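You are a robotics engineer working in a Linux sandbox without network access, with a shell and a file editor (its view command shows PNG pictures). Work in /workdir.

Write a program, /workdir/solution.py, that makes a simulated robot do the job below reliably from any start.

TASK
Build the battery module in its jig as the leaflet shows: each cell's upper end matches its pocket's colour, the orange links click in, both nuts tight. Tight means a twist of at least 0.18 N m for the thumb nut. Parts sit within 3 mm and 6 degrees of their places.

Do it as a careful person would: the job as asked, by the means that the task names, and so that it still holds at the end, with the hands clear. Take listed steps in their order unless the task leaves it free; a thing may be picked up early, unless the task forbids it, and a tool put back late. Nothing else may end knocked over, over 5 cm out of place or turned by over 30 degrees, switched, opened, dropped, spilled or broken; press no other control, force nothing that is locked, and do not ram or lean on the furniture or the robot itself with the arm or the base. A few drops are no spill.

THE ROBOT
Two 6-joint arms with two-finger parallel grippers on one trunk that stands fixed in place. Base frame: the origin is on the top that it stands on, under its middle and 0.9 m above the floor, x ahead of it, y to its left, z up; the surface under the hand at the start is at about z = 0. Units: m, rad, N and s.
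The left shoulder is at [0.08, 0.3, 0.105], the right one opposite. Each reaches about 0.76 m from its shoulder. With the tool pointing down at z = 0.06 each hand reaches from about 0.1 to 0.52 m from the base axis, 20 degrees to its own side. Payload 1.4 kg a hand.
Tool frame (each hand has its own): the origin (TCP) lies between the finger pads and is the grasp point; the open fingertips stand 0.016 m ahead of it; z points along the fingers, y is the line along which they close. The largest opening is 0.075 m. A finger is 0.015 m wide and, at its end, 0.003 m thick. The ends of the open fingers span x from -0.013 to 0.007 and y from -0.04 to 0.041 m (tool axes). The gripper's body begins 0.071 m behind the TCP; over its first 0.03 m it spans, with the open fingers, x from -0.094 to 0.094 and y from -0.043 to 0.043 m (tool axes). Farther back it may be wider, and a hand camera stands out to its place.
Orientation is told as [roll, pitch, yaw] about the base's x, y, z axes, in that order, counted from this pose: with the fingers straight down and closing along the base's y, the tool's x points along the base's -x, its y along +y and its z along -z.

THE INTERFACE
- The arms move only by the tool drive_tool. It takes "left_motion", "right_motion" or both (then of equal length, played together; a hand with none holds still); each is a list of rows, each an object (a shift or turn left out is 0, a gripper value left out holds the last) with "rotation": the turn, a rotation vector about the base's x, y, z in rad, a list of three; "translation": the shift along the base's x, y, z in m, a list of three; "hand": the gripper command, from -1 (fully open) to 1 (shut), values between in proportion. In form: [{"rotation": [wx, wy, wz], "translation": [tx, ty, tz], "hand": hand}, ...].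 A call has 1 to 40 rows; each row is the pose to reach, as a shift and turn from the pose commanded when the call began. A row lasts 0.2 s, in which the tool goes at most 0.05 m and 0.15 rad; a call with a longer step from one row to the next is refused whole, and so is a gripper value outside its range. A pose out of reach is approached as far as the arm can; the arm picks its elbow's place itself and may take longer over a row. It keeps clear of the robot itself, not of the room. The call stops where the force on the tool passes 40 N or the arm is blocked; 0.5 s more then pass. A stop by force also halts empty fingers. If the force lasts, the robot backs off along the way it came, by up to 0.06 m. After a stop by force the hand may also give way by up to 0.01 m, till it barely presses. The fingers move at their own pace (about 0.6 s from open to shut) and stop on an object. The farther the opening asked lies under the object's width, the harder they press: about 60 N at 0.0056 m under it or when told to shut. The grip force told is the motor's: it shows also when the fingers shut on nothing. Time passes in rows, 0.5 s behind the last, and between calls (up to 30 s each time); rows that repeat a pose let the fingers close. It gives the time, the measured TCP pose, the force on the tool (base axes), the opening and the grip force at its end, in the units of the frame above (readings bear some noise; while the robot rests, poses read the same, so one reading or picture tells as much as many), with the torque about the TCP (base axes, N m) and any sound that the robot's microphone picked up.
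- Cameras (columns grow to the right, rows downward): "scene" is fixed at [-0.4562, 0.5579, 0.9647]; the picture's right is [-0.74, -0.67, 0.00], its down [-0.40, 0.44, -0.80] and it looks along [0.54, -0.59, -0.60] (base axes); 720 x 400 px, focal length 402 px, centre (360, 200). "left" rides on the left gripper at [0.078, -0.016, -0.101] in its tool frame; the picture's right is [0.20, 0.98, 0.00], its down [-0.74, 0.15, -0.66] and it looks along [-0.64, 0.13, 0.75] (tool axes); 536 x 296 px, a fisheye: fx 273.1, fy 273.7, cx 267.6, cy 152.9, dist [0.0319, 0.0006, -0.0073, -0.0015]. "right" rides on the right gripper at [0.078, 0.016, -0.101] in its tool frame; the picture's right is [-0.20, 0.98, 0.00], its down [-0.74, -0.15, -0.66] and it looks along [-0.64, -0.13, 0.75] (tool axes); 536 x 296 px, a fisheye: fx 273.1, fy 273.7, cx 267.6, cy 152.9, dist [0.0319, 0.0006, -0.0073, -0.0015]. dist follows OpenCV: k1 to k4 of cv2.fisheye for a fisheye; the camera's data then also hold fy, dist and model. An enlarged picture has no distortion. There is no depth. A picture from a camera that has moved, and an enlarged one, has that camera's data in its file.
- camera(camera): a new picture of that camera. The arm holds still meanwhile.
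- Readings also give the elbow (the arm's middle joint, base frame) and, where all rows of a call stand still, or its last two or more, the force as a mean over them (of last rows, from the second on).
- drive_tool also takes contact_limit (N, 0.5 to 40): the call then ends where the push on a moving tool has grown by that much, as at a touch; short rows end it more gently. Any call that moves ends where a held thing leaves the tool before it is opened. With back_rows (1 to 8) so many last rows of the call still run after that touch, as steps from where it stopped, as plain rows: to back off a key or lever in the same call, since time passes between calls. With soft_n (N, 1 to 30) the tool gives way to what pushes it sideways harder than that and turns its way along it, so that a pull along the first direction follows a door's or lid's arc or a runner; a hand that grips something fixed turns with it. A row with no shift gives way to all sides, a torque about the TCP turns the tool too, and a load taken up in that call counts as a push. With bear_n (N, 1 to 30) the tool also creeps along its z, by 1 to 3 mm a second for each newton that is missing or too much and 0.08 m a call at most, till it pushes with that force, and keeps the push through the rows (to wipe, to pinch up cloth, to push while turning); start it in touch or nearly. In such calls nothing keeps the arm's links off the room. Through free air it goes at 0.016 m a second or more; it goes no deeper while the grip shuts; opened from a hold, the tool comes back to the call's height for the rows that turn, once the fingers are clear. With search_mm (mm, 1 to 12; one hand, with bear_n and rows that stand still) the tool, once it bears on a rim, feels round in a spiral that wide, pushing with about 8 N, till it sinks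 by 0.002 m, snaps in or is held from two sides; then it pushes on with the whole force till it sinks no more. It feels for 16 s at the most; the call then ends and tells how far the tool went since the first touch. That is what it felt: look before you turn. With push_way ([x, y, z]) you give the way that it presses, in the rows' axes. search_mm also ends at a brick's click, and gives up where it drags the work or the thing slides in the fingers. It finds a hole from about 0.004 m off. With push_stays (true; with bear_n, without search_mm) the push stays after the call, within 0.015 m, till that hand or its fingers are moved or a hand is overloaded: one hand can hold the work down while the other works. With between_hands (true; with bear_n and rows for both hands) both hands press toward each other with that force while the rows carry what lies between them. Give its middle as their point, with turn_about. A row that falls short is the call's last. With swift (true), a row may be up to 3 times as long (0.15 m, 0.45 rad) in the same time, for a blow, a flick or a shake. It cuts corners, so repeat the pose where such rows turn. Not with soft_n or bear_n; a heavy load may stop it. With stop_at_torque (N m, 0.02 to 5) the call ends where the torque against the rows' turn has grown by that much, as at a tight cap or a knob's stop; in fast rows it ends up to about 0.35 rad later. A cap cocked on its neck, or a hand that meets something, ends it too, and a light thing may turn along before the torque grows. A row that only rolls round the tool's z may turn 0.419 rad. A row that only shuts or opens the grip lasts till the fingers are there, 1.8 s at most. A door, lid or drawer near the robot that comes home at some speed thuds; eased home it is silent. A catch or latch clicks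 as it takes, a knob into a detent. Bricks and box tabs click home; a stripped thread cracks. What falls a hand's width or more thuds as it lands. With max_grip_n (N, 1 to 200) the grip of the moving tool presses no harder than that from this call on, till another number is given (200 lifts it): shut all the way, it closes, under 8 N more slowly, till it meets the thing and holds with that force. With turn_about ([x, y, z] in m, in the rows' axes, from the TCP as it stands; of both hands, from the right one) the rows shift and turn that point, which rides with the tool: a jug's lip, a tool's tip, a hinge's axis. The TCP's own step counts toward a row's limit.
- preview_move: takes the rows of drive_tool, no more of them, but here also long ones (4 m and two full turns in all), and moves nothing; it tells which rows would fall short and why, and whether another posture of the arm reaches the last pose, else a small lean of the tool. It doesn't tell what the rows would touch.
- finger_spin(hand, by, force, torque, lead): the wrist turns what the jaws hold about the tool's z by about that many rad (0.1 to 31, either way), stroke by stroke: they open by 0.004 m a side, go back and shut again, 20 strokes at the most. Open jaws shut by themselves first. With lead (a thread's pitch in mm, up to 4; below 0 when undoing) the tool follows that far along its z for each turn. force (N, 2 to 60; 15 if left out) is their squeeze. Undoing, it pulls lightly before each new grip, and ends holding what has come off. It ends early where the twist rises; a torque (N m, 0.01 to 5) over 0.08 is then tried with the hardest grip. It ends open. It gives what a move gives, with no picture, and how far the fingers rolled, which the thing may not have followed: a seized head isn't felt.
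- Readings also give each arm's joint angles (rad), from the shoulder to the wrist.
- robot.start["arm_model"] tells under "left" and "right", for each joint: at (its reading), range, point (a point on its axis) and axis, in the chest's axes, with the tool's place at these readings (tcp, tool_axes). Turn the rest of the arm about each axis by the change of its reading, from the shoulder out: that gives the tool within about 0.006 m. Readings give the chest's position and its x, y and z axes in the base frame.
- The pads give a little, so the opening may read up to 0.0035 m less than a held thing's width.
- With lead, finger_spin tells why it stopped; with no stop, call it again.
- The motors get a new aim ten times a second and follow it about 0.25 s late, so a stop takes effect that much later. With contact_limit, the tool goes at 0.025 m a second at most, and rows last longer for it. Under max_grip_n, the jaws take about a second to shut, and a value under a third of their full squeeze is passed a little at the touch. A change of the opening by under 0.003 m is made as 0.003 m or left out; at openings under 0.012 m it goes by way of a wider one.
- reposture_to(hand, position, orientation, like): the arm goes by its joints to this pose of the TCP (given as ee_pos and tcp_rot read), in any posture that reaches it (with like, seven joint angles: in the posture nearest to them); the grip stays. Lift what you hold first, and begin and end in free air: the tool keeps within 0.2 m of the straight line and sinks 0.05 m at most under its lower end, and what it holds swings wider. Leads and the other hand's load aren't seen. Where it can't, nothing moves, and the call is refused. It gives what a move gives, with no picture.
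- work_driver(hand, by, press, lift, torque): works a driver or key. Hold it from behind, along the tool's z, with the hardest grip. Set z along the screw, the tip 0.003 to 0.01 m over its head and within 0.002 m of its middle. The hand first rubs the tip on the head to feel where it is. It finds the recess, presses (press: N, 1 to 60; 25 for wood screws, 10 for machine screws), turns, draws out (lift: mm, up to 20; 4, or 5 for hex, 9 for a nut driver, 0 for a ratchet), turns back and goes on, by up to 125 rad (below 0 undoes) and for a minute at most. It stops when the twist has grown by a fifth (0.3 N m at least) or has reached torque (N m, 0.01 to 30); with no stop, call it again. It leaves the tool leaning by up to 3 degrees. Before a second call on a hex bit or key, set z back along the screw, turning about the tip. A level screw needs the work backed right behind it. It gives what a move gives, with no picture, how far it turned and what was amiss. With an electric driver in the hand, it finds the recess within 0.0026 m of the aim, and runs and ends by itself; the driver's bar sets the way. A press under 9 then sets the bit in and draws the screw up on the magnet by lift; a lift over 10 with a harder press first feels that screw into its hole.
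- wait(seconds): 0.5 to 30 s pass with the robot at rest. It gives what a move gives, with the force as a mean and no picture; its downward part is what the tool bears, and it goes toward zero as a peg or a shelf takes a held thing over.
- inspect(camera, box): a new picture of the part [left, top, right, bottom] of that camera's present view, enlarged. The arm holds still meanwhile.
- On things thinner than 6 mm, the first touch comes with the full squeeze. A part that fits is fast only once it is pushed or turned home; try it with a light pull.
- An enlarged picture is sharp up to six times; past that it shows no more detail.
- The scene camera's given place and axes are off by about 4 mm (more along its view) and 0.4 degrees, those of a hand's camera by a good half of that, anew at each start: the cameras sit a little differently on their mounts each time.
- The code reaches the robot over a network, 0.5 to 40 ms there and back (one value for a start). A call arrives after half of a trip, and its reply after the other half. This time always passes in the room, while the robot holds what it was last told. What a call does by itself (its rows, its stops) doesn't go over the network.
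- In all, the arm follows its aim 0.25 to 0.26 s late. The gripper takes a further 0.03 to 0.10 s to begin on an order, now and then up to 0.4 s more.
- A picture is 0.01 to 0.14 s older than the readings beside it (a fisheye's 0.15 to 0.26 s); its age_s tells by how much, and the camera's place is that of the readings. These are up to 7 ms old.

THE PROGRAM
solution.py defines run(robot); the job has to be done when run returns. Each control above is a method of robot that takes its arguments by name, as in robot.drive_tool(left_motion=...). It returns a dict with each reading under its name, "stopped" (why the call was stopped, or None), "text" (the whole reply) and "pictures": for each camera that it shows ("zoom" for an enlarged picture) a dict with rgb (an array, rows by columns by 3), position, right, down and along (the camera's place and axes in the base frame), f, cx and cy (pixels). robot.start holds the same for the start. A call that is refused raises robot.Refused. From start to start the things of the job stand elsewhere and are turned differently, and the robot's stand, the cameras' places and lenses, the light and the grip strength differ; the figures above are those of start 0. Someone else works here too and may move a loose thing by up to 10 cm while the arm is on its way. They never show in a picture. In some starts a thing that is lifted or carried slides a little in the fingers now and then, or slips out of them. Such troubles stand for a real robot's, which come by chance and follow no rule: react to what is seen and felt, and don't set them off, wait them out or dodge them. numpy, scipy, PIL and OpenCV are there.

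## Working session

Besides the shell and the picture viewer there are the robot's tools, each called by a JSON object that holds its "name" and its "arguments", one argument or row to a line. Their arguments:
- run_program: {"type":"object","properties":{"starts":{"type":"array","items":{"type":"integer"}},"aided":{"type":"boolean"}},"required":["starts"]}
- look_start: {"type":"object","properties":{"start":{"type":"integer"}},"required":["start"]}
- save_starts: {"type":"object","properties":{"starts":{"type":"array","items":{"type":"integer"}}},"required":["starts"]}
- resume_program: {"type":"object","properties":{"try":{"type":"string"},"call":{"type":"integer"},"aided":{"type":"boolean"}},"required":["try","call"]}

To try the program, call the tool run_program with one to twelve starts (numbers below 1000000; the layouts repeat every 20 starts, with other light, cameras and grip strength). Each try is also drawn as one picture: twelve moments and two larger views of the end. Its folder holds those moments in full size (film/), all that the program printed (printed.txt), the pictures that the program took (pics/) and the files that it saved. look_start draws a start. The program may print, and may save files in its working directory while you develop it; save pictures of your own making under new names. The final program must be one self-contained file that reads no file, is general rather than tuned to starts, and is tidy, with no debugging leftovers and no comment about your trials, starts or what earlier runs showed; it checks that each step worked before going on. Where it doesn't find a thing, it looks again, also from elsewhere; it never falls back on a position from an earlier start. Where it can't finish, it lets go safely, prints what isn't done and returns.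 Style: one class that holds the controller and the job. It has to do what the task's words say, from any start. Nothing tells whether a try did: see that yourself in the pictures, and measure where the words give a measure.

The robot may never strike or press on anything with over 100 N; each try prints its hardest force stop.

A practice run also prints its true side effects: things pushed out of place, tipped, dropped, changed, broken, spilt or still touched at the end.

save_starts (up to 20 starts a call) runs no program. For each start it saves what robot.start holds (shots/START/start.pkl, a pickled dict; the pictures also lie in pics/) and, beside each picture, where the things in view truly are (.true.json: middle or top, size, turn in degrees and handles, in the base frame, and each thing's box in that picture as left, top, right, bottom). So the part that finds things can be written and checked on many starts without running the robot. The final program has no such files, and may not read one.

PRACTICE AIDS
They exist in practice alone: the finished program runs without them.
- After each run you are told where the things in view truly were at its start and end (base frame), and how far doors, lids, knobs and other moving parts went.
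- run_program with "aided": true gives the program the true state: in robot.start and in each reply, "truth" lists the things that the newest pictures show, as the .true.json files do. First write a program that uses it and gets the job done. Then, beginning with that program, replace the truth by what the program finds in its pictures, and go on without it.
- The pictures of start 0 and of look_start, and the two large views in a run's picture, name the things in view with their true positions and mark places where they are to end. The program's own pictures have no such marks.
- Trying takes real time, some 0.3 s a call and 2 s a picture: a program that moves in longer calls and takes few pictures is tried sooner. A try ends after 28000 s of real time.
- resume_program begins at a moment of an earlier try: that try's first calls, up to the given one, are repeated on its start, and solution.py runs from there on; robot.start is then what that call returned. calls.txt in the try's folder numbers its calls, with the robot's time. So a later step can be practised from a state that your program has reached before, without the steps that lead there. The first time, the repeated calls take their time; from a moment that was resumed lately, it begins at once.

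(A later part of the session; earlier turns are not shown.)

```bash
cd /workdir/src; sed -n 1,330p core.py
```

```text
"""Builds the battery module: cells, upper holder, links, protection board, lid and thumb nuts.

Lengths are in mm and angles in rad. Poses are 4 x 4 matrices. A part's frame lies in the middle of
its underside. A hand's frame lies at its TCP, with z toward the wrist and x away from its camera.
"""

import colorsys
import contextlib
import itertools
from types import SimpleNamespace

import cv2
import numpy as np
from scipy.optimize import least_squares, lsq_linear
from scipy.signal import detrend
from scipy.spatial.transform import Rotation

HANDS = ("left", "right")
JOINTS = [0, 1, 3, 4, 5, 6]
STRAIGHTEST_ELBOW, WRIST_SAG = 0.85, 0.08
DEG = np.pi / 180

# A finger's cross-sections: height, front edge, and the inner and outer face beyond half the opening.
FINGER = np.array([[-15.5, 4.3, 0.0, 2.65], [-8.6, 10.8, 0.0, 4.0], [-0.6, 18.0, 0.1, 5.45],
                   [9.4, 27.2, 0.7, 7.1], [19.4, 36.3, 1.35, 10.7], [34.4, 49.9, 2.3, 17.1],
                   [49.4, 63.4, 3.15, 23.4], [70.0, 82.0, 3.15, 27.0]])
FINGER_BACK = -6.2
FINGER_TIP = 15.5
WIDEST = 75.0
GRIP_FORCE, RUNNING_GRIP, TIGHTENING_GRIP = 30, 25, 58
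TIGHT = 0.25

MAT = 12.0
TRAVEL = 168.0
LEVELS = (MAT, 0, 28, 45, 65, 86, 105)
WIDE_BOX = [100, 0, 436, 170]

# The module, in the frame of its base. Even pockets are red, odd ones blue.
POCKETS = np.array([[(i // 5 - 0.5) * 33, (i % 5 - 2) * 28] for i in range(10)])
STUDS = np.array([[0.0, -82.0], [0.0, 82.0]])
CELL, CAP = 65.0, 8.8
POCKET_FLOOR, POCKET_RIM, POST_TOP, STUD_TOP = 5.0, 19.0, 62.0, 113.0
LINK_SEAT, HOLDER_TOP, LID_TOP, THREAD_TOP = 72.0, 74.0, 100.5, 106.0

# The room behind the jig that the hands keep out of, since the leaflet stands there.
LEAFLET = np.array([[168 + 0.27 * z, y, z] for z in range(0, 271, 18) for y in range(-320, 121, 20)])

# Offsets (x, y, yaw) that are tried in turn where a part does not go in at once.
SEARCH = [(0, 0, 0)] * 2 + [(x * reach, y * reach, yaw * reach * DEG) for reach in (1, 1.8) for x, y, yaw in (
    (0, 1, 0), (0, -1, 0), (1, 0, 0), (-1, 0, 0), (0, 0, 0.5), (0, 0, -0.5), (0.7, 0.7, 0), (-0.7, -0.7, 0),
    (0.7, -0.7, 0), (-0.7, 0.7, 0))]

# Weights of red, green and blue that make a colour stand out. Under ANY, every change of colour counts.
BRIGHT = np.array([1, 1, 1]) / 3
RED = np.array([1, -0.5, -0.5])
BLUE = np.array([-0.7, -0.3, 1])
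GREEN = np.array([-0.5, 1, -0.5])
ORANGE = np.array([1, 0, -1.0])
YELLOW = np.array([0.5, 0.5, -1])
ANY = np.zeros(3)

# How far a fit may leave its guess: along x, y, z and about them.
FREE = (20, 20, 20, 6 * DEG, 6 * DEG, 6 * DEG)
LYING = (10, 10, 1.5, 0.3 * DEG, 0.3 * DEG, 6 * DEG)
FALLEN = (8, 8, 8, 5 * DEG, 5 * DEG, 5 * DEG)


def pose(xyz=(0, 0, 0), yaw=0.0, roll=0.0, pitch=0.0):
    result = np.eye(4)
    result[:3, :3] = Rotation.from_euler("xyz", [roll, pitch, yaw]).as_matrix()
    result[:len(xyz), 3] = xyz
    return result


def from_twist(twist):
    result = np.eye(4)
    result[:3, :3], result[:3, 3] = cv2.Rodrigues(np.array(twist[3:], float))[0], twist[:3]
    return result


def to_twist(frame):
    return np.r_[frame[:3, 3], Rotation.from_matrix(frame[:3, :3]).as_rotvec()]


def inverse(frame):
    return np.linalg.inv(frame)


def apply(frame, points):
    return np.asarray(points, float) @ frame[:3, :3].T + frame[:3, 3]


def gap(start, end):
    """Shift and turn, along the room's axes, that lead from one pose to another."""
    return np.r_[end[:3, 3] - start[:3, 3], Rotation.from_matrix(end[:3, :3] @ start[:3, :3].T).as_rotvec()]


def shifted(frame, change):
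    """The pose after a shift and turn along the room's axes."""
    result = from_twist(np.r_[change, np.zeros(6 - len(change))])
    result[:3, :3] = result[:3, :3] @ frame[:3, :3]
    result[:3, 3] += frame[:3, 3]
    return result


def raised(frame, height):
    return shifted(frame, [0, 0, height])


def at_height(frame, z):
    return raised(frame, z - frame[2, 3])


def yaw_of(frame):
    return np.arctan2(frame[1, 0], frame[0, 0])


def roll_of(frame):
    return np.arctan2(frame[2, 1], frame[2, 2])


def attitude(frame):
    """The roll in whole quarter turns at which a part at this pose would come to rest."""
    return round(roll_of(frame) / (np.pi / 2)) % 4 * np.pi / 2


def lean_of(frame):
    return np.arccos(np.clip(frame[2, 2], -1, 1))


def upright(frame):
    return pose(frame[:3, 3], yaw_of(frame))


def levelled(frame):
    """The pose set upright if it nearly is."""
    return upright(frame) if lean_of(frame) < 6 * DEG else frame


def between(start, end, stride, home_yaw):
    """Poses along the straight way from start to end, both included, that never face away from the home yaw."""
    a, b = (np.r_[frame[:3, 3], Rotation.from_matrix((pose(yaw=-home_yaw) @ frame)[:3, :3]).as_euler("xyz")]
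            for frame in (start, end))
    count = int(max(np.linalg.norm(b[:3] - a[:3]) / stride, np.linalg.norm(b[3:] - a[3:]) / 0.12)) + 2
    return [pose([x, y, z], yaw + home_yaw, roll, pitch) for x, y, z, roll, pitch, yaw in np.linspace(a, b, count)]


def distance(a, b):
    """Distance between two poses as seen from above."""
    return np.linalg.norm(a[:2, 3] - b[:2, 3])


# A part's look is a table of points on its edges. Each row holds the point, the edge's direction,
# the direction across it, and the colour weights under which the picture gets darker that way.

def line_edge(start, end, across, colour, count=8):
    start, end = np.array(start, float), np.array(end, float)
    along = (end - start) / np.linalg.norm(end - start)
    points = start + (np.arange(count)[:, None] + 0.5) / count * (end - start)
    return np.c_[points, np.tile(np.r_[along, across, colour], (count, 1))]


def round_edge(xy, z, radius, colour, count=16):
    angles = np.arange(count) * 2 * np.pi / count
    out = np.c_[np.cos(angles), np.sin(angles), np.zeros(count)]
    return np.c_[np.r_[xy, z] + radius * out, np.cross([0, 0, 1], out), out, np.tile(colour, (count, 1))]


def oblong_edge(half_x, half_y, z, colour, counts=(16, 30)):
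    return np.vstack([line_edge([-half_x, s * half_y, z], [half_x, s * half_y, z], [0, s, 0], colour, counts[0])
                      for s in (-1, 1)]
                     + [line_edge([s * half_x, -half_y, z], [s * half_x, half_y, z], [s, 0, 0], colour, counts[1])
                        for s in (-1, 1)])


def facing(edges, eye):
    """Which of these edge points have their outer side toward the eye."""
    return ((eye - edges[:, :3]) * edges[:, 6:9]).sum(1) > 0


def outline(top, bottom, eye):
    """The outline that the edges of a straight body's two ends give it, from any side."""
    rows = []
    for edges, up in ((top, 1), (bottom, -1)):
        edges = edges[facing(edges, eye) != (up * (eye[2] - edges[:, 2]) > 0)]
        edges[:, 8] = up
        rows.append(edges)
    return np.vstack(rows)


def rod_edge(xy, low, high, radius, eye, colour, count=8):
    """The two sides of an upright cylinder as seen from the eye."""
    sight = eye[:2] - xy
    turn = np.arccos(min(1, radius / np.linalg.norm(sight)))
    sides = []
    for angle in np.arctan2(sight[1], sight[0]) + np.array([-turn, turn]):
        out = np.array([np.cos(angle), np.sin(angle), 0])
        sides.append(line_edge(np.r_[xy, low] + radius * out, np.r_[xy, high] + radius * out, out, colour, count))
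    return np.vstack(sides)


def rod_points(xy, low, high, radius):
    return np.vstack([round_edge(xy, z, radius, BRIGHT, 12)[:, :3] for z in (low, high)])


def finger_look(eye):
    edges = []
    for side in (-1, 1):
        front = np.c_[FINGER[:, 1], side * (WIDEST / 2 + FINGER[:, 2]), FINGER[:, 0]]
        back = np.c_[np.full(len(FINGER), FINGER_BACK), side * (WIDEST / 2 + FINGER[:, 3]), FINGER[:, 0]]
        for i in range(6):
            edges += [line_edge(front[i], front[i + 1], [0, -side, 0], -BRIGHT, 5),
                      line_edge(back[i], back[i + 1], [0, side, 0], -BRIGHT, 5)]
        edges.append(line_edge(back[0] - [0, side * 1.4, 0], back[0] - [0, side * 0.5, 0], [0, 0, -1], -BRIGHT, 4))
    return np.vstack(edges)


def base_look(eye):
    edges = []
    for i, pocket in enumerate(POCKETS):
        colour = (RED, BLUE)[i % 2]
        edges += [round_edge(pocket, POCKET_RIM, 13.2, colour), round_edge(pocket, POCKET_RIM, 11.1, -colour)]
    edges += [rod_edge(stud, 28, 58, 9, eye, -BRIGHT) for stud in STUDS]
    return np.vstack(edges)


def cell_look(upper, lower=None):
    """A cell's upper cap or, if the other cap's colour is given too, the whole cell."""
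    def look(eye):
        edges = [] if lower is None else [rod_edge([0, 0], 10, CELL - 10, 9, eye, ANY)]
        for colour, end, up in [(upper, CELL, 1)] + [(lower, 0, -1)] * (lower is not None):
            rim, collar = (round_edge([0, 0], end - up * depth, 8.9, colour, 32) for depth in (0.5, CAP))
            end_shows = up * (eye[2] - end) > 0
            rim, collar = rim[facing(rim, eye) != end_shows], collar[facing(collar, eye)]
            rim[:, 8], collar[:, 6:9] = up, [0, 0, -up]
            edges += [rim, collar]
            if up * (eye[2] - end) > 0.3 * np.linalg.norm(eye):
                edges.append(round_edge([0, 0], end, 3.9 if colour is RED else 4.6, -colour))
        return np.vstack(edges)
    return look


def holder_look(eye):
    return np.vstack([oblong_edge(30, 95, 12, BRIGHT)] + [round_edge(xy, 12, 9.8, -BRIGHT) for xy in POCKETS]
                     + [round_edge(xy, 12, 3.4, -BRIGHT, 12) for xy in STUDS])


def link_look(eye):
    body = outline(*(oblong_edge(25.9, 9.3, z, ORANGE, (20, 10)) for z in (11.8, 3.9)), eye)
    if eye[2] > 0.3 * np.linalg.norm(eye):
        return np.vstack([oblong_edge(18, 3, 13, -RED, (8, 2)), body])
    contacts = np.vstack([round_edge([x, 0], 0, 7.6, ANY) for x in (-16.5, 16.5)])
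    return np.vstack([contacts[facing(contacts, eye) | (eye[2] < 0)], body])


def board_look(eye):
    return np.vstack([oblong_edge(22, 88, 13, GREEN)] + [round_edge(xy, 13, 3.4, -GREEN) for xy in STUDS])


def lid_look(eye):
    return np.vstack([outline(oblong_edge(30, 95, 26.5, BLUE), oblong_edge(30, 95, 0, BLUE), eye),
                      oblong_edge(17.2, 42, 26.5, BRIGHT, (8, 14))] + [round_edge(xy, 26.5, 3.4, -BRIGHT) for xy in STUDS])


def nut_look(eye):
    above = eye[2] / np.linalg.norm(eye)
    top, bottom = (round_edge([0, 0], z, 12.6, YELLOW, 36) for z in (13, 4.2))
    edges = [top if above > 0.9 else outline(top, bottom, eye)]
    if abs(above) > 0.3:
        edges.append(round_edge([0, 0], 13 * (above > 0), 3.25, ANY, 32 if above > 0 else 16))
    if abs(above) < 0.6:
        edges.append(rod_edge([0, 0], 4.2, 13, 12.6, eye, YELLOW, 4))
    if above < 0.3:
        collar = round_edge([0, 0], 0, 6, ANY, 24)
        edges.append(collar[facing(collar, eye) | (above < 0)])
    return np.vstack(edges)


def kind(name, look, colour, hues, size, face, span, grip, sure=0.68, whole_look=None):
    """A kind of part.

    Its coloured face lies at height face. It is span wide where the TCP takes it, at height grip.
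    A picture shows it if more than the share sure of its edge points agree.
    """
    return SimpleNamespace(name=name, look=look, whole_look=whole_look or look, colour=colour, hues=hues, sure=sure,
                           size=np.array(size), round=size[0] == size[1], face=face, span=span, opening=span + 14, grip=grip)


RED_CELL = kind("red cell", cell_look(RED), RED, (-25, 14), (18, 18, CELL), 63, 18, 61, whole_look=cell_look(RED, BLUE))
BLUE_CELL = kind("blue cell", cell_look(BLUE), BLUE, (190, 245), (18, 18, CELL), 63, 18, 61, whole_look=cell_look(BLUE, RED))
HOLDER = kind("upper holder", holder_look, BRIGHT, None, (60, 190, 12), 12, 60, 18)
LINK = kind("link", link_look, ORANGE, (11, 40), (52, 19, 13), 9, 52, 20.5, sure=0.6)
BOARD = kind("protection board", board_look, GREEN, (100, 180), (44, 176, 22), 13, 34, 30.5, sure=0.6)
LID = kind("lid", lid_look, BLUE, (190, 245), (60, 190, 26.5), 20, 60, 20)
NUT = kind("thumb nut", nut_look, YELLOW, (31, 68), (26, 26, 13), 10, 25, 19)
SLEEVE = kind("cell sleeve", None, BRIGHT, None, (15, 15, CELL - 2 * CAP), 30, 18, 0)
KIT = [(RED_CELL, 5), (BLUE_CELL, 5), (HOLDER, 1), (LINK, 5), (BOARD, 1), (LID, 1), (NUT, 2)]
KINDS = [kind for kind, _ in KIT]
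CELLS, PLATES = [RED_CELL, BLUE_CELL], [HOLDER, BOARD, LID]


def rim_of(kind, placed):
    """Points round a part's top and bottom."""
    half_x, half_y, height = kind.size * [0.5, 0.5, 1]
    return apply(placed, np.vstack([(round_edge([0, 0], z, half_x, BRIGHT) if kind.round else
                                     oblong_edge(half_x, half_y, z, BRIGHT))[:, :3] for z in (height, 0)]))


def underside(kind, placed):
    return rim_of(kind, placed)[:, 2].min()


def resting(kind, roll):
    """The pose of a part that rests over the origin, rolled over by this angle."""
    rolled = pose(roll=roll) @ pose([0, 0, -kind.size[2] / 2])
    return raised(rolled, -underside(kind, rolled))


def pinch_point(kind):
    """The point of a part, a little under its top, about which the fingers may take it from any side."""
    return np.array([0, 0, kind.grip - FINGER_TIP + (6 if kind in CELLS else 3)])


def hold_at(kind, roll, point, lean, turn):
    """The hand's pose in the frame of a part that rests at this roll, leaning about the line along which it closes."""
    room = (apply(resting(kind, roll), point)[2] - 2 - 5 * abs(np.sin(lean))) / np.cos(lean)
    depth = min(pinch_point(kind)[2] + FINGER_TIP - kind.grip, room)
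    return pose(point, roll=lean - roll) @ pose([0, 0, FINGER_TIP - depth], turn)
```

```bash
cd /workdir/src; sed -n 330,611p core.py
```

```text
def holds_for(kind, roll):
    """All the ways to hold a part that rests at this roll."""
    points = [pinch_point(kind)] + [[0, 0, z] for z in (42, 32, 22, 12) if kind in CELLS and roll]
    spins = np.arange(0, 180, 22.5) * DEG if kind.round and roll in (0, np.pi) else [0]
    leans = np.array([0] if kind in PLATES else [0, -15, 15, -30, 30] + [-39, 39] * (kind is NUT)) * DEG
    return [pose(yaw=spin) @ hold_at(kind, roll, point, lean, turn)
            for spin, point, lean, turn in itertools.product(spins, points, leans, (-np.pi / 2, np.pi / 2))]


def clearance(points, frame, span, opening):
    """The least gap between these points and a hand that comes down open to this pose and shuts on a span."""
    x, y, z = apply(inverse(frame), points).T
    front, outer = (np.interp(z, FINGER[:, 0], FINGER[:, column]) for column in (1, 3))
    body = z > 64
    off_x = np.maximum(np.where(body, -110, FINGER_BACK) - x, x - np.where(body, 94, front))
    off_y = np.maximum(np.where(body, -99, span / 2) - np.abs(y), np.abs(y) - np.maximum(43 * body, opening / 2 + outer))
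    return np.max([off_x, off_y, -FINGER_TIP - z, z - 130], axis=0).min()


def look_of(kind, placed):
    """Of a cell that stands only the upper cap is sure to show."""
    return kind.look if lean_of(placed) < 25 * DEG else kind.whole_look


def project(view, points):
    seen = apply(view.inward, points)
    return seen[..., :2] / np.maximum(seen[..., 2:], 1) * view.focal + view.centre


def on_level(view, pixels, z):
    """Where the rays through these pixels meet the level plane at height z."""
    pixels = np.asarray(pixels, float)
    rays = np.c_[(pixels - view.centre) / view.focal, np.ones(len(pixels))] @ view.camera[:3, :3].T
    eye = view.camera[:3, 3]
    return (eye + rays * ((z - eye[2]) / np.minimum(rays[:, 2:], -1e-3)))[:, :2]


def without(view, *bodies):
    """The view with the outline of each body (a cloud of points) counted as hidden."""
    hidden = view.hidden.copy()
    for points in bodies:
        hull = cv2.convexHull(np.clip(project(view, points), -9000, 9000).astype(np.int32))
        cv2.fillConvexPoly(hidden, hull, 1)
        cv2.polylines(hidden, [hull], True, 1, 5)
    return SimpleNamespace(**{**vars(view), "hidden": hidden})


def in_sight(view, pixels):
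    size = np.array(view.hidden.shape[::-1])
    column, row = np.clip(np.round(pixels), 0, size - 1).astype(int).T
    return (pixels > 2).all(1) & (pixels < size - 3).all(1) & (view.hidden[row, column] == 0)


def match_edges(view, edges, placed, window):
    """For each edge point in sight: the point, the picture's edge nearby, its normal, and if there is one."""
    edges = edges[in_sight(view, project(view, apply(placed, edges[:, :3])))]
    if len(edges) == 0:
        return edges[:, :3], np.zeros((0, 2)), np.zeros((0, 2)), np.zeros(0, bool)
    at, along, across = (project(view, apply(placed, edges[:, :3] + 0.1 * step))
                         for step in (0, edges[:, 3:6], edges[:, 6:9]))
    normal = (along - at)[:, ::-1] * [1, -1]
    normal *= (np.sign((normal * (across - at)).sum(1)) / (np.linalg.norm(normal, axis=1) + 1e-9))[:, None]
    steps = np.arange(-window - 1, window + 1.01, 0.5)
    grid = (at[:, None] + steps[:, None] * normal[:, None]).astype(np.float32)
    colours = cv2.remap(view.rgb, grid[..., 0], grid[..., 1], cv2.INTER_LINEAR, borderMode=cv2.BORDER_REPLICATE)
    change, weights = colours[:, :-2] - colours[:, 2:], edges[:, None, 9:]
    drop = np.where(weights.any(2), (change * weights).sum(2), np.linalg.norm(change, axis=2))
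    crests = (drop[:, 1:-1] >= drop[:, :-2]) & (drop[:, 1:-1] >= drop[:, 2:])
    best = np.argmax(crests * drop[:, 1:-1] * (1 - 0.3 * (steps[2:-2] / window) ** 2), axis=1) + 1
    before, peak, after = (drop[np.arange(len(best)), best + i] for i in (-1, 0, 1))
    offset = steps[best + 1] + np.clip((before - after) / np.minimum(before - 2 * peak + after, -1e-6) / 4, -0.5, 0.5)
    distinct = peak > np.clip(colours.mean((1, 2)) / 25, 1.5, 4)
    return edges[:, :3], at + offset[:, None] * normal, normal, distinct & (peak >= before) & (peak >= after)


def fit(view, look, guess, freedom, windows=(10, 6, 3, 2)):
    """Lays a look on the picture. Gives its pose, how many points agree, and their share of those in sight and of all."""
    placed, prior = guess, np.diag(1 / np.square(freedom))
    for window in windows:
        edges = look(apply(inverse(placed), view.camera[:3, 3]))
        points, found, normal, good = match_edges(view, edges, placed, window)
        if good.sum() < 6:
            return SimpleNamespace(pose=guess, count=0, share=0.0, whole=0.0)
        points, found, normal = points[good], found[good], normal[good]
        for _ in range(4):
            relative = view.inward @ placed
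            seen = apply(relative, points)
            miss = ((project(view, apply(placed, points)) - found) * normal).sum(1)
            slope = np.c_[normal, -(normal * seen[:, :2]).sum(1) / seen[:, 2]] * view.focal / seen[:, 2:]
            slope = slope @ relative[:3, :3]
            jacobian = np.c_[slope, np.cross(points, slope)]
            weighted = jacobian.T / (1 + (6 * miss / window) ** 2)
            pull = weighted @ miss + prior @ to_twist(inverse(guess) @ placed)
            placed = placed @ from_twist(-np.linalg.solve(weighted @ jacobian + prior, pull))
    count = int((np.abs(miss) < 1.2).sum())
    return SimpleNamespace(pose=placed, count=count, share=count / len(good), whole=count / len(edges))


def blobs(view, colour):
    """Outlines of the patches of a colour, at several thresholds."""
    total = view.rgb.sum(2)
    if colour is BRIGHT:
        strength, thresholds = total / np.median(total[view.hidden == 0]), (1.9, 1.65, 1.45, 1.3, 1.15)
    else:
        strength, thresholds = view.rgb @ colour.astype(np.float32) / (total + 30), (0.26, 0.19, 0.14, 0.1, 0.065, 0.04)
    for threshold in thresholds:
        mask = ((strength > threshold) & (view.hidden == 0)).astype(np.uint8)
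        for contour in cv2.findContours(mask, cv2.RETR_LIST, cv2.CHAIN_APPROX_NONE)[0]:
            if cv2.contourArea(contour, oriented=True) < -40:
                yield contour[:, 0]


def patches(view, colour, z):
    """The patches of a colour, laid on the level plane at height z."""
    return [on_level(view, blob, z).astype(np.float32) for blob in blobs(view, colour)]


def round_patches(view, colour, z, smallest, largest):
    """The middles of the round patches of a colour whose radius lies in this range."""
    middles = []
    for patch in patches(view, colour, z):
        middle, radius = cv2.minEnclosingCircle(patch)
        if (smallest < radius < largest and cv2.contourArea(cv2.convexHull(patch)) > 0.65 * np.pi * radius ** 2
                and all(np.hypot(*np.subtract(middle, other)) > radius for other in middles)):
            middles.append(middle)
    return middles


def find_base(view, near=None):
    """The module base, told by the chequer of its pocket rims, or None. Near a known pose seven rims will do."""
    red, blue = (round_patches(view, colour, MAT + POCKET_RIM, 10.5, 17) for colour in (RED, BLUE))
    rims, pattern = np.array([complex(*middle) for middle in red + blue]), POCKETS @ [1, 1j]
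    wrong_colour = 99 * (np.arange(10)[:, None] % 2 != (np.arange(len(rims)) >= len(red)))
    best = []
    for a, b in np.argwhere(np.abs(np.abs(rims[:, None] - rims) - 28) < 4.5):
        for pocket in (0, 1, 2, 3, 5, 6, 7, 8):
            turn = (rims[b] - rims[a]) / 28j
            middle = rims[a] - pattern[pocket] * turn
            placed = pose([middle.real, middle.imag, MAT], np.angle(turn))
            miss = np.abs((middle + pattern * turn)[:, None] - rims) + wrong_colour
            pairs = [(i, j) for i, j in enumerate(miss.argmin(1)) if miss[i, j] < 7]
            if len(pairs) > len(best) and (near is None or distance(near, placed) < 40 and abs(gap(near, placed)[5]) < 0.5):
                best, guess = pairs, placed
    if len(best) < (9 if near is None else 7):
        return None
    pockets, seen = np.array(best).T
    points = np.c_[POCKETS[pockets], np.full(len(best), POCKET_RIM)]
    pixels = project(view, np.c_[rims[seen].real, rims[seen].imag, np.full(len(best), MAT + POCKET_RIM)])
    twist = least_squares(lambda x: np.r_[(project(view, apply(guess @ from_twist(x), points)) - pixels).ravel(),
                                          x / FREE], np.zeros(6), x_scale=FREE).x
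    found = fit(view, base_look, guess @ from_twist(twist), FREE, (8, 5, 3, 2))
    return found.pose if found.share > 0.55 else None


def guesses_on(view, kind, level, roll=0.0):
    """Poses in which a part that rests on this level, rolled over so far, would make a patch of the picture."""
    rest, guesses = resting(kind, roll), []
    size = np.ptp(rim_of(kind, rest), axis=0)
    face = level + kind.face * size[2] / kind.size[2]
    if abs(size[0] - size[1]) < 1:
        return [pose([*xy, level]) @ rest
                for xy in round_patches(view, kind.colour, face, 0.425 * size[0], 0.6 * size[0] + 3)]
    wanted = np.sort(size[:2])
    for patch in patches(view, kind.colour, face):
        middle, sides, angle = cv2.minAreaRect(patch)
        guess = pose([*middle, level], (angle + 90 * ((sides[0] > sides[1]) != (size[0] > size[1]))) * DEG) @ rest
        if ((np.sort(sides) > 0.9 * wanted - 2).all() and (np.sort(sides) < 1.08 * wanted + 1.2 * size[2]).all()
                and all(distance(guess, other) > 4 for other in guesses)):
            guesses.append(guess)
    return guesses


def places_by_size(view, colour, radius):
    """Where the patches of a colour would be if they were round things of this radius."""
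    places = []
    for blob in blobs(view, colour):
        rays = np.c_[(blob - view.centre) / view.focal, np.ones(len(blob))]
        rays /= np.linalg.norm(rays, axis=1, keepdims=True)
        middle = (rays.min(0) + rays.max(0)) / 2
        place = apply(view.camera, middle * radius / np.linalg.norm(rays - middle, axis=1).max())
        if (-40 < place[2] < 130 and distance(pose(place), view.camera) < 250
                and all(np.linalg.norm(place - other) > 6 for other in places)):
            places.append(place)
    return places


def fallen_cells(view, kind):
    """Poses in which a lying or leaning cell would make a pale patch of the picture, or a red and a blue one."""
    eye = view.camera[:3, 3]
    guesses = [guess @ pose([0, 0, -CAP]) for level in LEVELS[:5] for roll in (-np.pi / 2, np.pi / 2)
               for guess in guesses_on(view, SLEEVE, level, roll)]
    caps = [places_by_size(view, colour, 9.8) for colour in (kind.colour, BLUE if kind is RED_CELL else RED)]
    for pair in itertools.product(*caps):
        sight = (pair - eye) / (eye - pair)[:, 2:]
        flat = eye + sight * (CELL - CAP) / max(np.linalg.norm(sight[0] - sight[1]), 1e-3)
        for upper, lower in (pair, flat):
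            x, y, z = upper - lower
            if abs(np.linalg.norm([x, y, z]) - (CELL - CAP)) < 14 and np.abs((upper - pair[0], lower - pair[1])).max() < 45:
                guesses.append(pose((upper + lower) / 2, np.arctan2(x, -y), np.arctan2(np.hypot(x, y), z)) @ pose([0, 0, -CELL / 2]))
    sleeves = [colours_at(view, apply(guess, np.outer(np.linspace(15, 50, 8), [0, 0, 1]))) for guess in guesses]
    pale = 0.9 * np.median(view.rgb[view.hidden == 0].min(1))
    return [guess for guess, colours in zip(guesses, sleeves) if (colours.min(1) > pale).sum() > 4]


def find_parts(view, kind, anywhere=False):
    """The poses of the parts of a kind that stand on the mat or, if so asked, lie anywhere and anyhow."""
    trials = [(guess, LYING, 0) for guess in guesses_on(view, kind, MAT)]
    if anywhere and kind in CELLS:
        trials += [(guess, LYING, 0.87) for level in (0, MAT + POCKET_FLOOR, 29) for guess in guesses_on(view, kind, level)]
        trials += [(guess, FALLEN, 0.78) for guess in fallen_cells(view, kind)]
    elif anywhere and kind is NUT:
        turns = [(0, 0), (0, np.pi)] + list(itertools.product(np.arange(8) * np.pi / 4, (np.pi / 2, 2.3)))
        trials += [(pose(place, yaw, roll) @ pose([0, 0, -8]), FALLEN, 0.72)
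                   for place in places_by_size(view, YELLOW, 13.3) for yaw, roll in turns]
    elif anywhere:
        rolls = np.array([0, 1, 2, 3] if kind is LINK else [0]) * np.pi / 2
        trials += [(guess, FALLEN, 0.8 if roll else 0.66)
                   for roll in rolls for level in LEVELS for guess in guesses_on(view, kind, level, roll)]
    ranked, found = [], []
    for guess, freedom, least in trials:
        result = fit(view, look_of(kind, guess), guess, freedom, (14, 9, 5, 3, 2))
        if (result.share > kind.sure and result.whole > least and result.count > 24 and coloured(view, kind, result.pose)
                and (abs(result.pose[2, 3] - guess[2, 3]) < 7 or freedom is FALLEN and underside(kind, result.pose) > -8)):
            if not (anywhere and kind is NUT) or hole_agrees(view, result.pose):
                ranked.append((result.share - 0.1 * (least > 0), result.pose))
    for _, placed in sorted(ranked, key=lambda option: -option[0]):
        if not any(coincide(view, kind, placed, other) for other in found):
            found.append(placed)
    return [oriented(view, kind, placed) for placed in found]


def coincide(view, kind, a, b):
    """Whether parts at these two poses would show their colour at the same spot of the picture."""
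    seen = apply(view.inward, [apply(placed, pinch_point(kind)) for placed in (a, b)])
    return np.linalg.norm(seen[0] - seen[1] * seen[0, 2] / seen[1, 2]) < 10


def colours_at(view, points):
    """The colours at those of these points that are in sight."""
    pixels = project(view, points)
    column, row = np.round(pixels[in_sight(view, pixels)]).astype(int).T
    return view.rgb[row, column]


def coloured(view, kind, placed):
    """Whether a part at this pose shows its colour, near the edge of its face."""
    half_x, half_y = kind.size[:2] / 2 - 2.2
    top = max(kind.face, kind.size[2] * (kind is not BOARD))
    points = round_edge([0, 0], top, half_x, RED) if kind.round else oblong_edge(half_x, half_y, top, RED)
    colours = colours_at(view, apply(placed, points[:, :3]))
    if len(colours) < 6:
        return False
    hue, saturation, _ = colorsys.rgb_to_hsv(*np.median(colours, axis=0))
    if kind.hues is None:
        return saturation < 0.28
    return saturation > 0.22 and kind.hues[0] < (360 * hue + 60) % 360 - 60 < kind.hues[1]


def hole_agrees(view, placed):
    """Whether the hole of a nut at this pose either shows dark or faces away from the camera."""
    eye = apply(inverse(placed), view.camera[:3, 3])
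    hole, ring = (colours_at(view, apply(placed, round_edge([0, 0], 13 * (eye[2] > 0), radius, RED)[:, :3]))[:, 0]
                  for radius in (1.5, 4.7))
    return abs(eye[2]) < 0.3 * np.linalg.norm(eye) or min(len(hole), len(ring)) > 8 and hole.mean() < 0.75 * ring.mean()


def shows_collar(view, placed):
    """Whether the upper face of a nut that lies flat has a collar round its hole, rather than being smooth."""
    rings = [round_edge([0, 0], 13 * (placed[2, 2] > 0), radius, RED, 240)[:, :3] for radius in np.linspace(4.5, 9, 10)]
    pixels = project(view, apply(placed, rings)).astype(np.float32)
    sectors = cv2.remap(view.rgb, pixels, None, cv2.INTER_LINEAR)[..., :2].reshape(len(rings), 12, -1).mean(2)
    return np.median(detrend(sectors, axis=0).std(0) / (sectors.mean(0) + 20)) > 0.018


def oriented(view, kind, placed):
    """Of a part's two like poses the one with its x ahead, or with a positive roll, or with the connector toward -y."""
    flip = roll_of(placed) < 0 if attitude(placed) else np.cos(yaw_of(placed)) < 0
    if kind is BOARD:
        ends = [(colours_at(view, apply(placed, round_edge([0, y], 19, 4, RED)[:, :3])) @ ORANGE).sum() for y in (-62, 62)]
        flip = ends[1] > ends[0]
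    return placed @ pose(yaw=np.pi * flip)
```

```bash
cd /workdir/src; cat x8.py; cat devtail.py; cat ../dev/offj.py; cat /tmp/p1.py; cat ../dev/ev2.sh
```

```text
MAXCALLS=1500
def run(robot):
    seed=int(abs(robot.start['left_ee_pos'][0]*1e4+robot.start['right_ee_pos'][0]*1e8+robot.start['pictures']['scene']['rgb'].sum()))
    rng=np.random.default_rng(seed);plan=dict(left=None);real=robot.drive_tool;B=[None]
    class R:
        start=robot.start;Refused=robot.Refused
        def __getattr__(w,n): return getattr(robot,n)
        def drive_tool(w,**k):
            b=B[0];h='left' if 'left_motion' in k else 'right';held=b.arms[h].held;rows=k[h+'_motion']
            if held and plan['left'] is not None and len(rows)>2:
                if plan['left']<len(rows)-2:
                    j=plan['left'];rows+=[dict(rows[-1]) for _ in range(4)];rows[:]=rows[:40]
                    rows[j]['hand']=1-2*(held.kind.span+4)/WIDEST;rows[min(j+4,len(rows)-1)]['hand']=1-2*(held.kind.span+20)/WIDEST
                    b.say('SABOTAGE',held.kind.name,j,len(rows),b.tag);plan['left']=None
                else: plan['left']-=len(rows)-2
            return real(**k)
    def where(b,w): b.say('TRUTH',[(t['name'][-4:],np.round(1000*np.array(t['centre'])).astype(int).tolist(),t.get('tilt')) for t in b.truth or [] if w in t['name'] and (w=='nut' or t.get('tilt',0)>8)])
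    def steps(b):
        B[0]=b;b.prepare();b.find_kit();b.checkpoint('survey')
        plan_recovery=b.plan_recovery
        def pr(p): where(b,p.kind.name[-3:].replace('ell','cell'));return plan_recovery(p)
        b.plan_recovery=pr
        def trial(name,fn):
            n=b.ncall;b.snags=0
            try: fn();print('ok',name,b.ncall-n,end='; ');return True
            except RuntimeError as e:
                b.say('FAILED',traceback.format_exc());print('FAILED',name,b.ncall,e,end='; ')
                for h in HANDS: b.clear_hand(h)
            finally: plan['left']=None;b.checkpoint(str(b.ncall))
        def nut_round():
            b.build_in(NUT,None,lambda seat:b.set_down(b.main) or True);where(b,'nut')
        def flip():
            part=min(b.lying(NUT),key=lambda p:distance(p.pose,b.base));h=b.taker(part)
            if not b.take(h,part): return
            spot=b.free_spot(NUT);b.travel(h,b.carrying(h,raised(spot,45)))
            b.arms[h].held.turn=b.inward_yaw(h);b.set_down(h)
            part=b.loose[-1];part.pose=part.pose@pose([0,0,13],roll=np.pi)
            track,notice=b.track,b.notice;b.track=lambda *a:True;b.notice=lambda v:[];gauge=b.gauge;b.gauge=lambda *a:True
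            try:
                for _ in range(3):
                    part=b.loose[-1]
                    if not attitude(part.pose): break
                    b.shift(part,*ModuleBuilder.plan_recovery(b,part))
            finally: b.track,b.notice,b.gauge=track,notice,gauge
            b.forget(b.loose[-1]);b.upset.add(NUT.name);b.say('FLIPPED')
        trial('flip',flip);good=trial('flipped nut',nut_round)
        for i in range(3):
            if good: plan['left']=int(rng.integers(2,9));good=trial('nut',nut_round)
        for index in (0,2,4,6,8,1,3,5):
            plan['left']=int(rng.integers(3,11))
            if not trial('cell',lambda:b.build_in((RED_CELL,BLUE_CELL)[index%2],pose([*POCKETS[index],POCKET_FLOOR]),b.insert_cell)): break
    devrun(R(),steps)


import pickle, time, traceback, os
np.set_printoptions(precision=2, suppress=True, linewidth=170)
def PP(T): return np.r_[T[:3,3],Rotation.from_matrix(T[:3,:3]).as_euler('xyz')/DEG].round().astype(int).tolist()
class Dev(ModuleBuilder):
    def __init__(s, robot):
        s.log=[]; s.moves=[]; s.tag=''; s.f=open('dev.txt','w'); s.ncall=0; s.own=0
        class Wrap:
            start=robot.start; Refused=robot.Refused
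            def __getattr__(w,name):
                fn=getattr(robot,name)
                def call(**k):
                    s.own+=1
                    if s.own>MAXCALLS: raise KeyError('call cap')
                    r=fn(**k); s.ncall+=1
                    if r.get('truth') is not None and name=='inspect': s.truth=r['truth']
                    return r
                return call
        s.truth=None
        super().__init__(Wrap())
    def say(s,*a): print(f'[{s.ncall} t{s.readings["clock"]:.0f} p{len(s.log)}]',*a,file=s.f,flush=True)
    def new_view(s,hand,picture):
        v=super().new_view(hand,picture)
        n=len(s.log); s.log.append(n); os.makedirs('v',exist_ok=True)
        pickle.dump(dict(h=hand,jpg=cv2.imencode('.png',picture['rgb'])[1],focal=v.focal,centre=v.centre,camera=v.camera,hand=v.hand,hidden=np.packbits(v.hidden),tag=s.tag,truth=s.truth,base=s.base,call=s.ncall,
            read={k:x for k,x in s.readings.items() if k not in('pictures','arm_model','truth')}),open(f'v/{n}.pkl','wb'))
        return v
    def drive(s,hand,changes,opening=None,**o):
        try: ok=super().drive(hand,changes,opening,**o); r=s.readings
        except InterruptedError: s.say('DROPPED',s.upset,s.hand_pose(hand)[:3,3].round());raise
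        s.moves.append((hand,s.tag,s.arms[hand].aim.copy(),s.read_pose(hand),s.read_joints(hand),r[hand+'_wrist_force'],r['stopped'],o))
        T=s.hand_pose(hand); e=gap(s.read_pose(hand),s.arms[hand].aim)
        extra=[l for l in r['text'].split('\n') if any(w in l for w in('reach','heard','click','thud','crack','short','left the','ank'))]
        s.say('   ',hand[0],len(changes),T[:3,3].round(1),(Rotation.from_matrix(T[:3,:3]).as_euler('xyz')/DEG).round(1),'slack',e[:3].round(1),(e[3:]/DEG).round(1),'F',r[hand+'_wrist_force'],('tz',r[hand+'_wrist_torque'][2]) if s.tag=='tighten' else '','w',round(s.width(hand),1),r[hand+'_grasp_force'],o or '',r['stopped'] or '',extra or '')
        return ok
    def checkpoint(s,name):
        def enc(p): return None if p is None else dict(vars(p),kind=p.kind.name)
        st=dict(arms={h:dict(vars(a),held=enc(a.held)) for h,a in s.arms.items()},base=s.base,loose=[enc(p) for p in s.loose],fitted=[enc(p) for p in s.fitted],ncall=s.ncall,
                rest={k:v for k,v in vars(s).items() if k in('main','helper','twists','upset','last_seen')})
        pickle.dump(st,open(f'ck_{name}.pkl','wb'));s.say('CHECKPOINT',name)
    def restore(s,path):
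        st=pickle.load(open(path,'rb'));K={k.name:k for k,_ in KIT}
        def dec(p): return None if p is None else SimpleNamespace(**dict(p,kind=K[p['kind']]))
        s.arms={h:SimpleNamespace(**{'rests':1,**a,'held':dec(a['held'])}) for h,a in st['arms'].items()};s.base=st['base'];s.loose=[dec(p) for p in st['loose']];s.fitted=[dec(p) for p in st['fitted']];s.ncall=st['ncall'];vars(s).update(st['rest'])
        for a in s.arms.values():
            if a.limits[2,0]<.5: a.limits=a.limits+[.02,-.02];a.limits[2,0]=STRAIGHTEST_ELBOW
    def new_arm(s,hand):
        return None if RESUME else super().new_arm(hand)
    def calibrate_arm(s,h,v,T):
        super().calibrate_arm(h,v,T);a=s.arms[h]
        s.say('cal',h,a.offsets/DEG,a.shift,s.base[:2,3])
    def notice(s,v):
        seen=super().notice(v);s.say('noticed',' '.join(f'{p.kind.name.split()[0][:3]}({p.pose[0,3]:.0f},{p.pose[1,3]:.0f},{p.pose[2,3]-MAT:.0f})'+(f'ASTRAY{PP(p.pose)[3:]}' if s.astray(p) else '') for p in seen));return seen
    def plan_recovery(s,part):
        t=time.process_time();r=super().plan_recovery(part);s.say('PLAN',part.kind.name,PP(part.pose),r and (r[0],PP(part.pose@r[1]),None if r[2] is None else (PP(r[2]),PP(r[2]@r[1]))),round(time.process_time()-t,1));return r
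def _wrap(name):
    def w(s,*a,**k):
        old=s.tag;s.tag=name;s.say('>>',name,*[getattr(getattr(x,'kind',x),'name',x if isinstance(x,str) else '') for x in a if not callable(x) and not isinstance(x,np.ndarray)])
        r=getattr(ModuleBuilder,name)(s,*a,**k);s.say('<<',name,r if isinstance(r,(bool,np.bool_)) else '');s.tag=old;return r
    setattr(Dev,name,w)
for _n in 'prepare survey take insert_cell shift thread insert_link tighten set_down press_link study_module let_go'.split():
    if hasattr(ModuleBuilder,_n):_wrap(_n)
_fit=fit;DEV=[None]
def fit(view,look,guess,freedom,*a):
    r=_fit(view,look,guess,freedom,*a);import sys
    who=sys._getframe(1).f_code.co_name
    if who=='<genexpr>':who=sys._getframe(2).f_code.co_name
    if DEV[0] and who not in('find_parts','calibrate_mount') and not(who=='gauge' and sys._getframe(1).f_code.co_name=='<genexpr>'):
        d=gap(guess,r.pose);DEV[0].say('  fit',who,r.count,round(r.share,2),'d',d[:3].round(1),(d[3:]/DEG).round(1));DEV[0].fits.append((len(DEV[0].log)-1,who,apply(r.pose,look(apply(inverse(r.pose),view.camera[:3,3]))[:,:3]).astype(np.float32)))
    return r
RESUME=None;MAXCALLS=1700
def devrun(robot,steps):
    b=Dev(robot);b.fits=[];DEV[0]=b;t=time.process_time()
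    if RESUME:b.restore('/workdir/runs/'+RESUME)
    try:steps(b)
    except Exception:print(traceback.format_exc().strip().split('\n')[-1][:150]);b.say(traceback.format_exc())
    pickle.dump((b.fits,b.moves),open('fits.pkl','wb'));print('cpu',round(time.process_time()-t),'pics',len(b.log))
U=np.array([1,1,1,DEG,DEG,DEG])
def tr(b,tag,*ws):
    for t in (b.truth or []):
        if any(w in t['name'] for w in ws) and 0.03<t['centre'][1]<.22 and t['centre'][0]<.31: b.say('TRUTH',tag,t['name'],t['centre'],t['yaw'],t['tilt'],t['foot_top_z'])
def spin(b,h,**k):
    r=b.readings=b.robot.finger_spin(hand=h,**k);b.reset_aim(h);T=b.hand_pose(h)
    b.say('SPIN',k,T[:3,3].round(1),(Rotation.from_matrix(T[:3,:3]).as_euler('xyz')/DEG).round(1),'w',b.width(h),r['stopped'],[l for l in r['text'].split('\n') if not l.startswith(('left_','right_','chest','clock','left j','right j'))],[k for k in r if not k.startswith(('left','right'))])
def nuts(b):
    for t in (b.truth or []):
        if 'nut' in t['name']: b.say('TRUTH',t)
def nuts(b):
    for t in (b.truth or []):
        if 'nut' in t['name'] and t['centre'][2]>.05: b.say('TRUTH',t['centre'],t['yaw'],t['tilt'],t['foot_top_z'])
def tq(b,h): 
    r=b.readings;b.say('   torque',r[h+'_wrist_torque'],r.get(h+'_mean force'),'lag',(gap(b.read_pose(h),b.arms[h].aim)[3:]/DEG).round(1),'j6',r[h+'_joint angles'][6])
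def audit(b,tag):
    T=b.truth or [];B=[t for t in T if 'lower' in t['name']]
    c=np.array(B[0]['centre'][:2]) if B else np.array([.256,.127]);out=[]
    for t in T:
        d=1000*(np.array(t['centre'][:2])-c)
        if abs(d[0])<45 and abs(d[1])<110 and 'kit' not in t['name']: out.append(f"{t['name'].split()[-1][:4]}({d[0]:.0f},{d[1]:.0f},{1000*t['foot_top_z'][0]-12:.0f};{t['yaw']:.0f},{t['tilt']})")
    b.say('AUDIT',tag,c,' '.join(sorted(out)))
STAGES=['fit_cells','fit_holder','fit_links','fit_board','fit_lid','fit_nuts']
def full(b,first=None):
    names=['prepare','find_kit']+STAGES
    def staged(n,fn):
        def go():
            if first and names.index(n)<names.index(first): return
            try: fn()
            except Exception: b.say(traceback.format_exc());raise
            audit(b,n)
            if n!='prepare': b.checkpoint('survey' if n=='find_kit' else n)
        return go
    for n in names: setattr(b,n,staged(n,getattr(b,n)))
    b.build()
def _lower(s,place,*a):
    r=ModuleBuilder.lower(s,place,*a);s.say('LOWER',r,s.arms[s.main].held and (s.arms[s.main].held.kind.name,round(s.held_height()-place[2,3],1)));return r
Dev.lower=_lower
exec(open('/workdir/dev/off.py').read().replace("exec(open('/workdir/src/ctl.py').read())","exec(open('/workdir/src/ctl.py').read()+open('/workdir/src/job.py').read())"))
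def restore(path,n):
    st=pickle.load(open('/workdir/runs/'+path,'rb'));K={k.name:k for k,_ in KIT}
    s=ModuleBuilder.__new__(ModuleBuilder)
    def dec(p): return None if p is None else SimpleNamespace(**dict(p,kind=K[p['kind']]))
    s.arms={h:SimpleNamespace(**{'rests':1,**a,'held':dec(a['held'])}) for h,a in st['arms'].items()};s.base=st['base'];s.loose=[dec(p) for p in st['loose']];s.fitted=[dec(p) for p in st['fitted']];vars(s).update(st['rest'])
    s.readings=V(path.split('/')[0],n).read
    return s
def P(T): return np.r_[T[:3,3],Rotation.from_matrix(T[:3,:3]).as_euler('xyz')/DEG].round(1)
exec(open('/workdir/dev/offj.py').read())
def piv(b,h,q):
    arm,frame,out=b.arms[h],np.eye(4),[]
    for axis,pivot,angle in zip(arm.axes,arm.pivots,q-arm.home):
        out.append(apply(frame,pivot));link=from_twist(np.r_[pivot,angle*axis]);link[:3,3]-=link[:3,:3]@pivot;frame=frame@link
    return np.array(out).round()[2:].tolist(),(frame@arm.tool)[:3,3].round()
#!/bin/bash
grep -E "SABOT|DROPPED|TRUTH|PLAN|FAILED|Error|<< take False|let_go False|LOWER False|FLIPPED|CHECKPOINT|meet|blocked" /workdir/runs/$1/dev.txt | sed -E 's/ t[0-9]+ / /;s/, /,/g' | awk -v a=${2:-0} -v b=${3:-9999} '{n=substr($1,2)+0} n>=a && n<=b' | cut -c1-${4:-170}
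```

```bash
cd /workdir/runs; ls | tail -n +100 | tr '\n' ' '; echo; head -c 1500 038_start156/calls.txt; echo; ls 038_start156; grep -l "left the tool" */calls.txt | tr '\n' ' '; grep -c DROPPED */dev.txt | grep -v ':0' | tr '\n' ' '
```

```text
041_start154 042_start1 042_start114 042_start156 042_start31 042_start6 042_start9 
1 1.3 s drive_tool
2 2.6 s drive_tool
3 2.6 s inspect
4 4.0 s drive_tool
5 6.0 s drive_tool
6 6.0 s inspect
7 7.8 s drive_tool
8 7.8 s inspect
9 9.4 s drive_tool
10 9.4 s inspect
11 11.7 s drive_tool
12 11.7 s inspect
13 15.4 s drive_tool
14 15.4 s inspect
15 18.1 s drive_tool
16 18.1 s inspect
17 19.8 s drive_tool
18 19.8 s inspect
19 22.3 s drive_tool
20 22.3 s inspect
21 24.5 s drive_tool
22 28.2 s drive_tool
23 28.2 s inspect
24 29.9 s drive_tool
25 29.9 s inspect
26 31.9 s drive_tool
27 31.9 s inspect
28 33.8 s drive_tool
29 33.8 s inspect
30 35.9 s drive_tool
31 35.9 s inspect
32 39.6 s drive_tool
33 41.9 s drive_tool
34 41.9 s inspect
35 46.0 s drive_tool
36 46.0 s inspect
37 49.1 s drive_tool
38 49.1 s inspect
39 52.1 s drive_tool
40 54.4 s drive_tool
41 54.4 s inspect
42 58.4 s drive_tool
43 58.4 s inspect
44 61.2 s drive_tool
45 61.2 s inspect
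46 64.4 s drive_tool
47 65.9 s drive_tool
48 65.9 s inspect
49 69.0 s drive_tool
50 70.9 s drive_tool
51 71.9 s drive_tool
52 71.9 s inspect
53 73.2 s drive_tool
54 74.1 s drive_tool
55 74.1 s inspect
56 75.8 s drive_tool
57 77.6 s drive_tool
58 79.3 s drive_tool
59 82.0 s drive_tool
60 83.8 s drive_tool
61 84.7 s drive_tool
62 84.7 s inspect
63 85.6 s drive_tool
64 86.5 s drive_tool
65 88.2 s drive_tool
66 89.2 s drive_tool
67 89.2 s inspect
68 90.1 s drive_tool
69 92.6 s drive_tool
70 93.7 s drive_tool
71 95.5 s drive_tool
72 95.5 s inspect
73 97.0 s drive_tool
74 99.9 s drive_tool
75 99.9 s inspect
76 102.1 s drive_tool
77 
calls.txt
film
film.png
pics
printed.txt
solution.py
029_start31/dev.txt:10 030_start31/dev.txt:6 032_start31/dev.txt:4 033_start31/dev.txt:2 034_start123/dev.txt:2 039_start1/dev.txt:1 039_start156/dev.txt:2 039_start159/dev.txt:1 042_start1/dev.txt:2 
```

```bash
cd /workdir/runs; for r in 042_start114 042_start156 042_start31 042_start6 042_start9 042_start1; do echo == $r; grep -cE "DROPPED" $r/dev.txt;  grep -E "SABOT|DROPPED|FAILED|Error" $r/dev.txt | cut -c1-130; done; grep -E "DROPPED" 02[3-8]*/dev.txt 03[4-9]*/dev.txt 04[01]*/dev.txt| cut -c1-150
```

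```text
== 042_start114
0
[140 t212 p42] SABOTAGE thumb nut 0 9 set_down
[171 t258 p54] SABOTAGE thumb nut 1 10 set_down
[200 t303 p66] SABOTAGE thumb nut 3 10 set_down
[224 t345 p74] SABOTAGE red cell 0 10 insert_cell
[305 t487 p106] SABOTAGE red cell 2 14 insert_cell
[401 t675 p148] SABOTAGE red cell 0 8 insert_cell
[482 t802 p180] SABOTAGE red cell 1 19 insert_cell
[556 t928 p209] FAILED Traceback (most recent call last):
    raise RuntimeError(f"no {kind.name} could be taken")
RuntimeError: no red cell could be taken
== 042_start156
0
[116 t170 p40] SABOTAGE thumb nut 2 9 set_down
[152 t224 p53] SABOTAGE thumb nut 0 11 set_down
[307 t439 p100] SABOTAGE thumb nut 3 10 take
[332 t481 p108] SABOTAGE red cell 1 14 insert_cell
[413 t612 p141] SABOTAGE red cell 2 16 insert_cell
[502 t746 p174] SABOTAGE red cell 0 16 insert_cell
[547 t823 p197] FAILED Traceback (most recent call last):
    raise RuntimeError(f"no {kind.name} could be taken")
RuntimeError: no red cell could be taken
== 042_start31
0
[101 t165 p35] FAILED Traceback (most recent call last):
    raise RuntimeError(f"the {hand} hand does not get where it is sent")
RuntimeError: the right hand does not get where it is sent
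[112 t184 p38] SABOTAGE red cell 0 10 insert_cell
[192 t314 p68] SABOTAGE red cell 3 10 take
[273 t443 p100] SABOTAGE red cell 2 14 insert_cell
[359 t577 p134] SABOTAGE red cell 1 19 insert_cell
[442 t745 p179] FAILED Traceback (most recent call last):
    raise RuntimeError(f"no {kind.name} could be taken")
RuntimeError: no red cell could be taken
== 042_start6
0
[113 t169 p41] SABOTAGE thumb nut 2 9 set_down
[145 t218 p54] SABOTAGE thumb nut 2 10 take
[179 t271 p67] SABOTAGE thumb nut 2 22 set_down
[198 t307 p72] SABOTAGE red cell 0 15 insert_cell
[268 t428 p92] SABOTAGE red cell 4 16 insert_cell
[336 t549 p113] SABOTAGE red cell 1 16 insert_cell
[414 t695 p138] FAILED Traceback (most recent call last):
    raise RuntimeError(f"no {kind.name} could be taken")
RuntimeError: no red cell could be taken
== 042_start9
0
[117 t168 p40] SABOTAGE thumb nut 0 9 set_down
[151 t217 p53] SABOTAGE thumb nut 0 22 set_down
[184 t265 p66] SABOTAGE thumb nut 1 22 set_down
[209 t309 p74] SABOTAGE red cell 0 14 insert_cell
[398 t618 p140] SABOTAGE red cell 1 16 insert_cell
[473 t739 p165] SABOTAGE red cell 4 16 insert_cell
[507 t798 p180] FAILED Traceback (most recent call last):
    raise RuntimeError(f"no {kind.name} could be taken")
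RuntimeError: no red cell could be taken
== 042_start1
2
[377 t592 p112] SABOTAGE thumb nut 0 9 set_down
[410 t640 p125] SABOTAGE thumb nut 0 20 set_down
[439 t683 p138] SABOTAGE thumb nut 1 9 set_down
[464 t723 p147] SABOTAGE red cell 3 10 insert_cell
[535 t845 p170] DROPPED {'thumb nut', 'red cell'} [334. 332. 124.]
[550 t868 p174] SABOTAGE red cell 0 8 insert_cell
[616 t985 p197] SABOTAGE red cell 3 10 take
[690 t1104 p220] SABOTAGE red cell 0 8 insert_cell
[737 t1191 p237] DROPPED {'thumb nut', 'red cell'} [285. 239. 225.]
[824 t1313 p262] FAILED Traceback (most recent call last):
    raise RuntimeError(f"no {kind.name} could be taken")
RuntimeError: no red cell could be taken
034_start123/dev.txt:[383 t471 p107] DROPPED {'red cell'} [242. -30. 213.]
034_start123/dev.txt:[796 t1157 p274] DROPPED {'red cell'} [237. -27. 217.]
039_start1/dev.txt:[655 t872 p158] DROPPED {'lid', 'link'} [ 387. -213.   83.]
039_start156/dev.txt:[141 t174 p41] DROPPED {'red cell'} [276. 367. 124.]
039_start156/dev.txt:[211 t256 p57] DROPPED {'blue cell', 'red cell'} [322. 260. 123.]
039_start159/dev.txt:[630 t832 p145] DROPPED {'protection board'} [393. 329.  96.]
```

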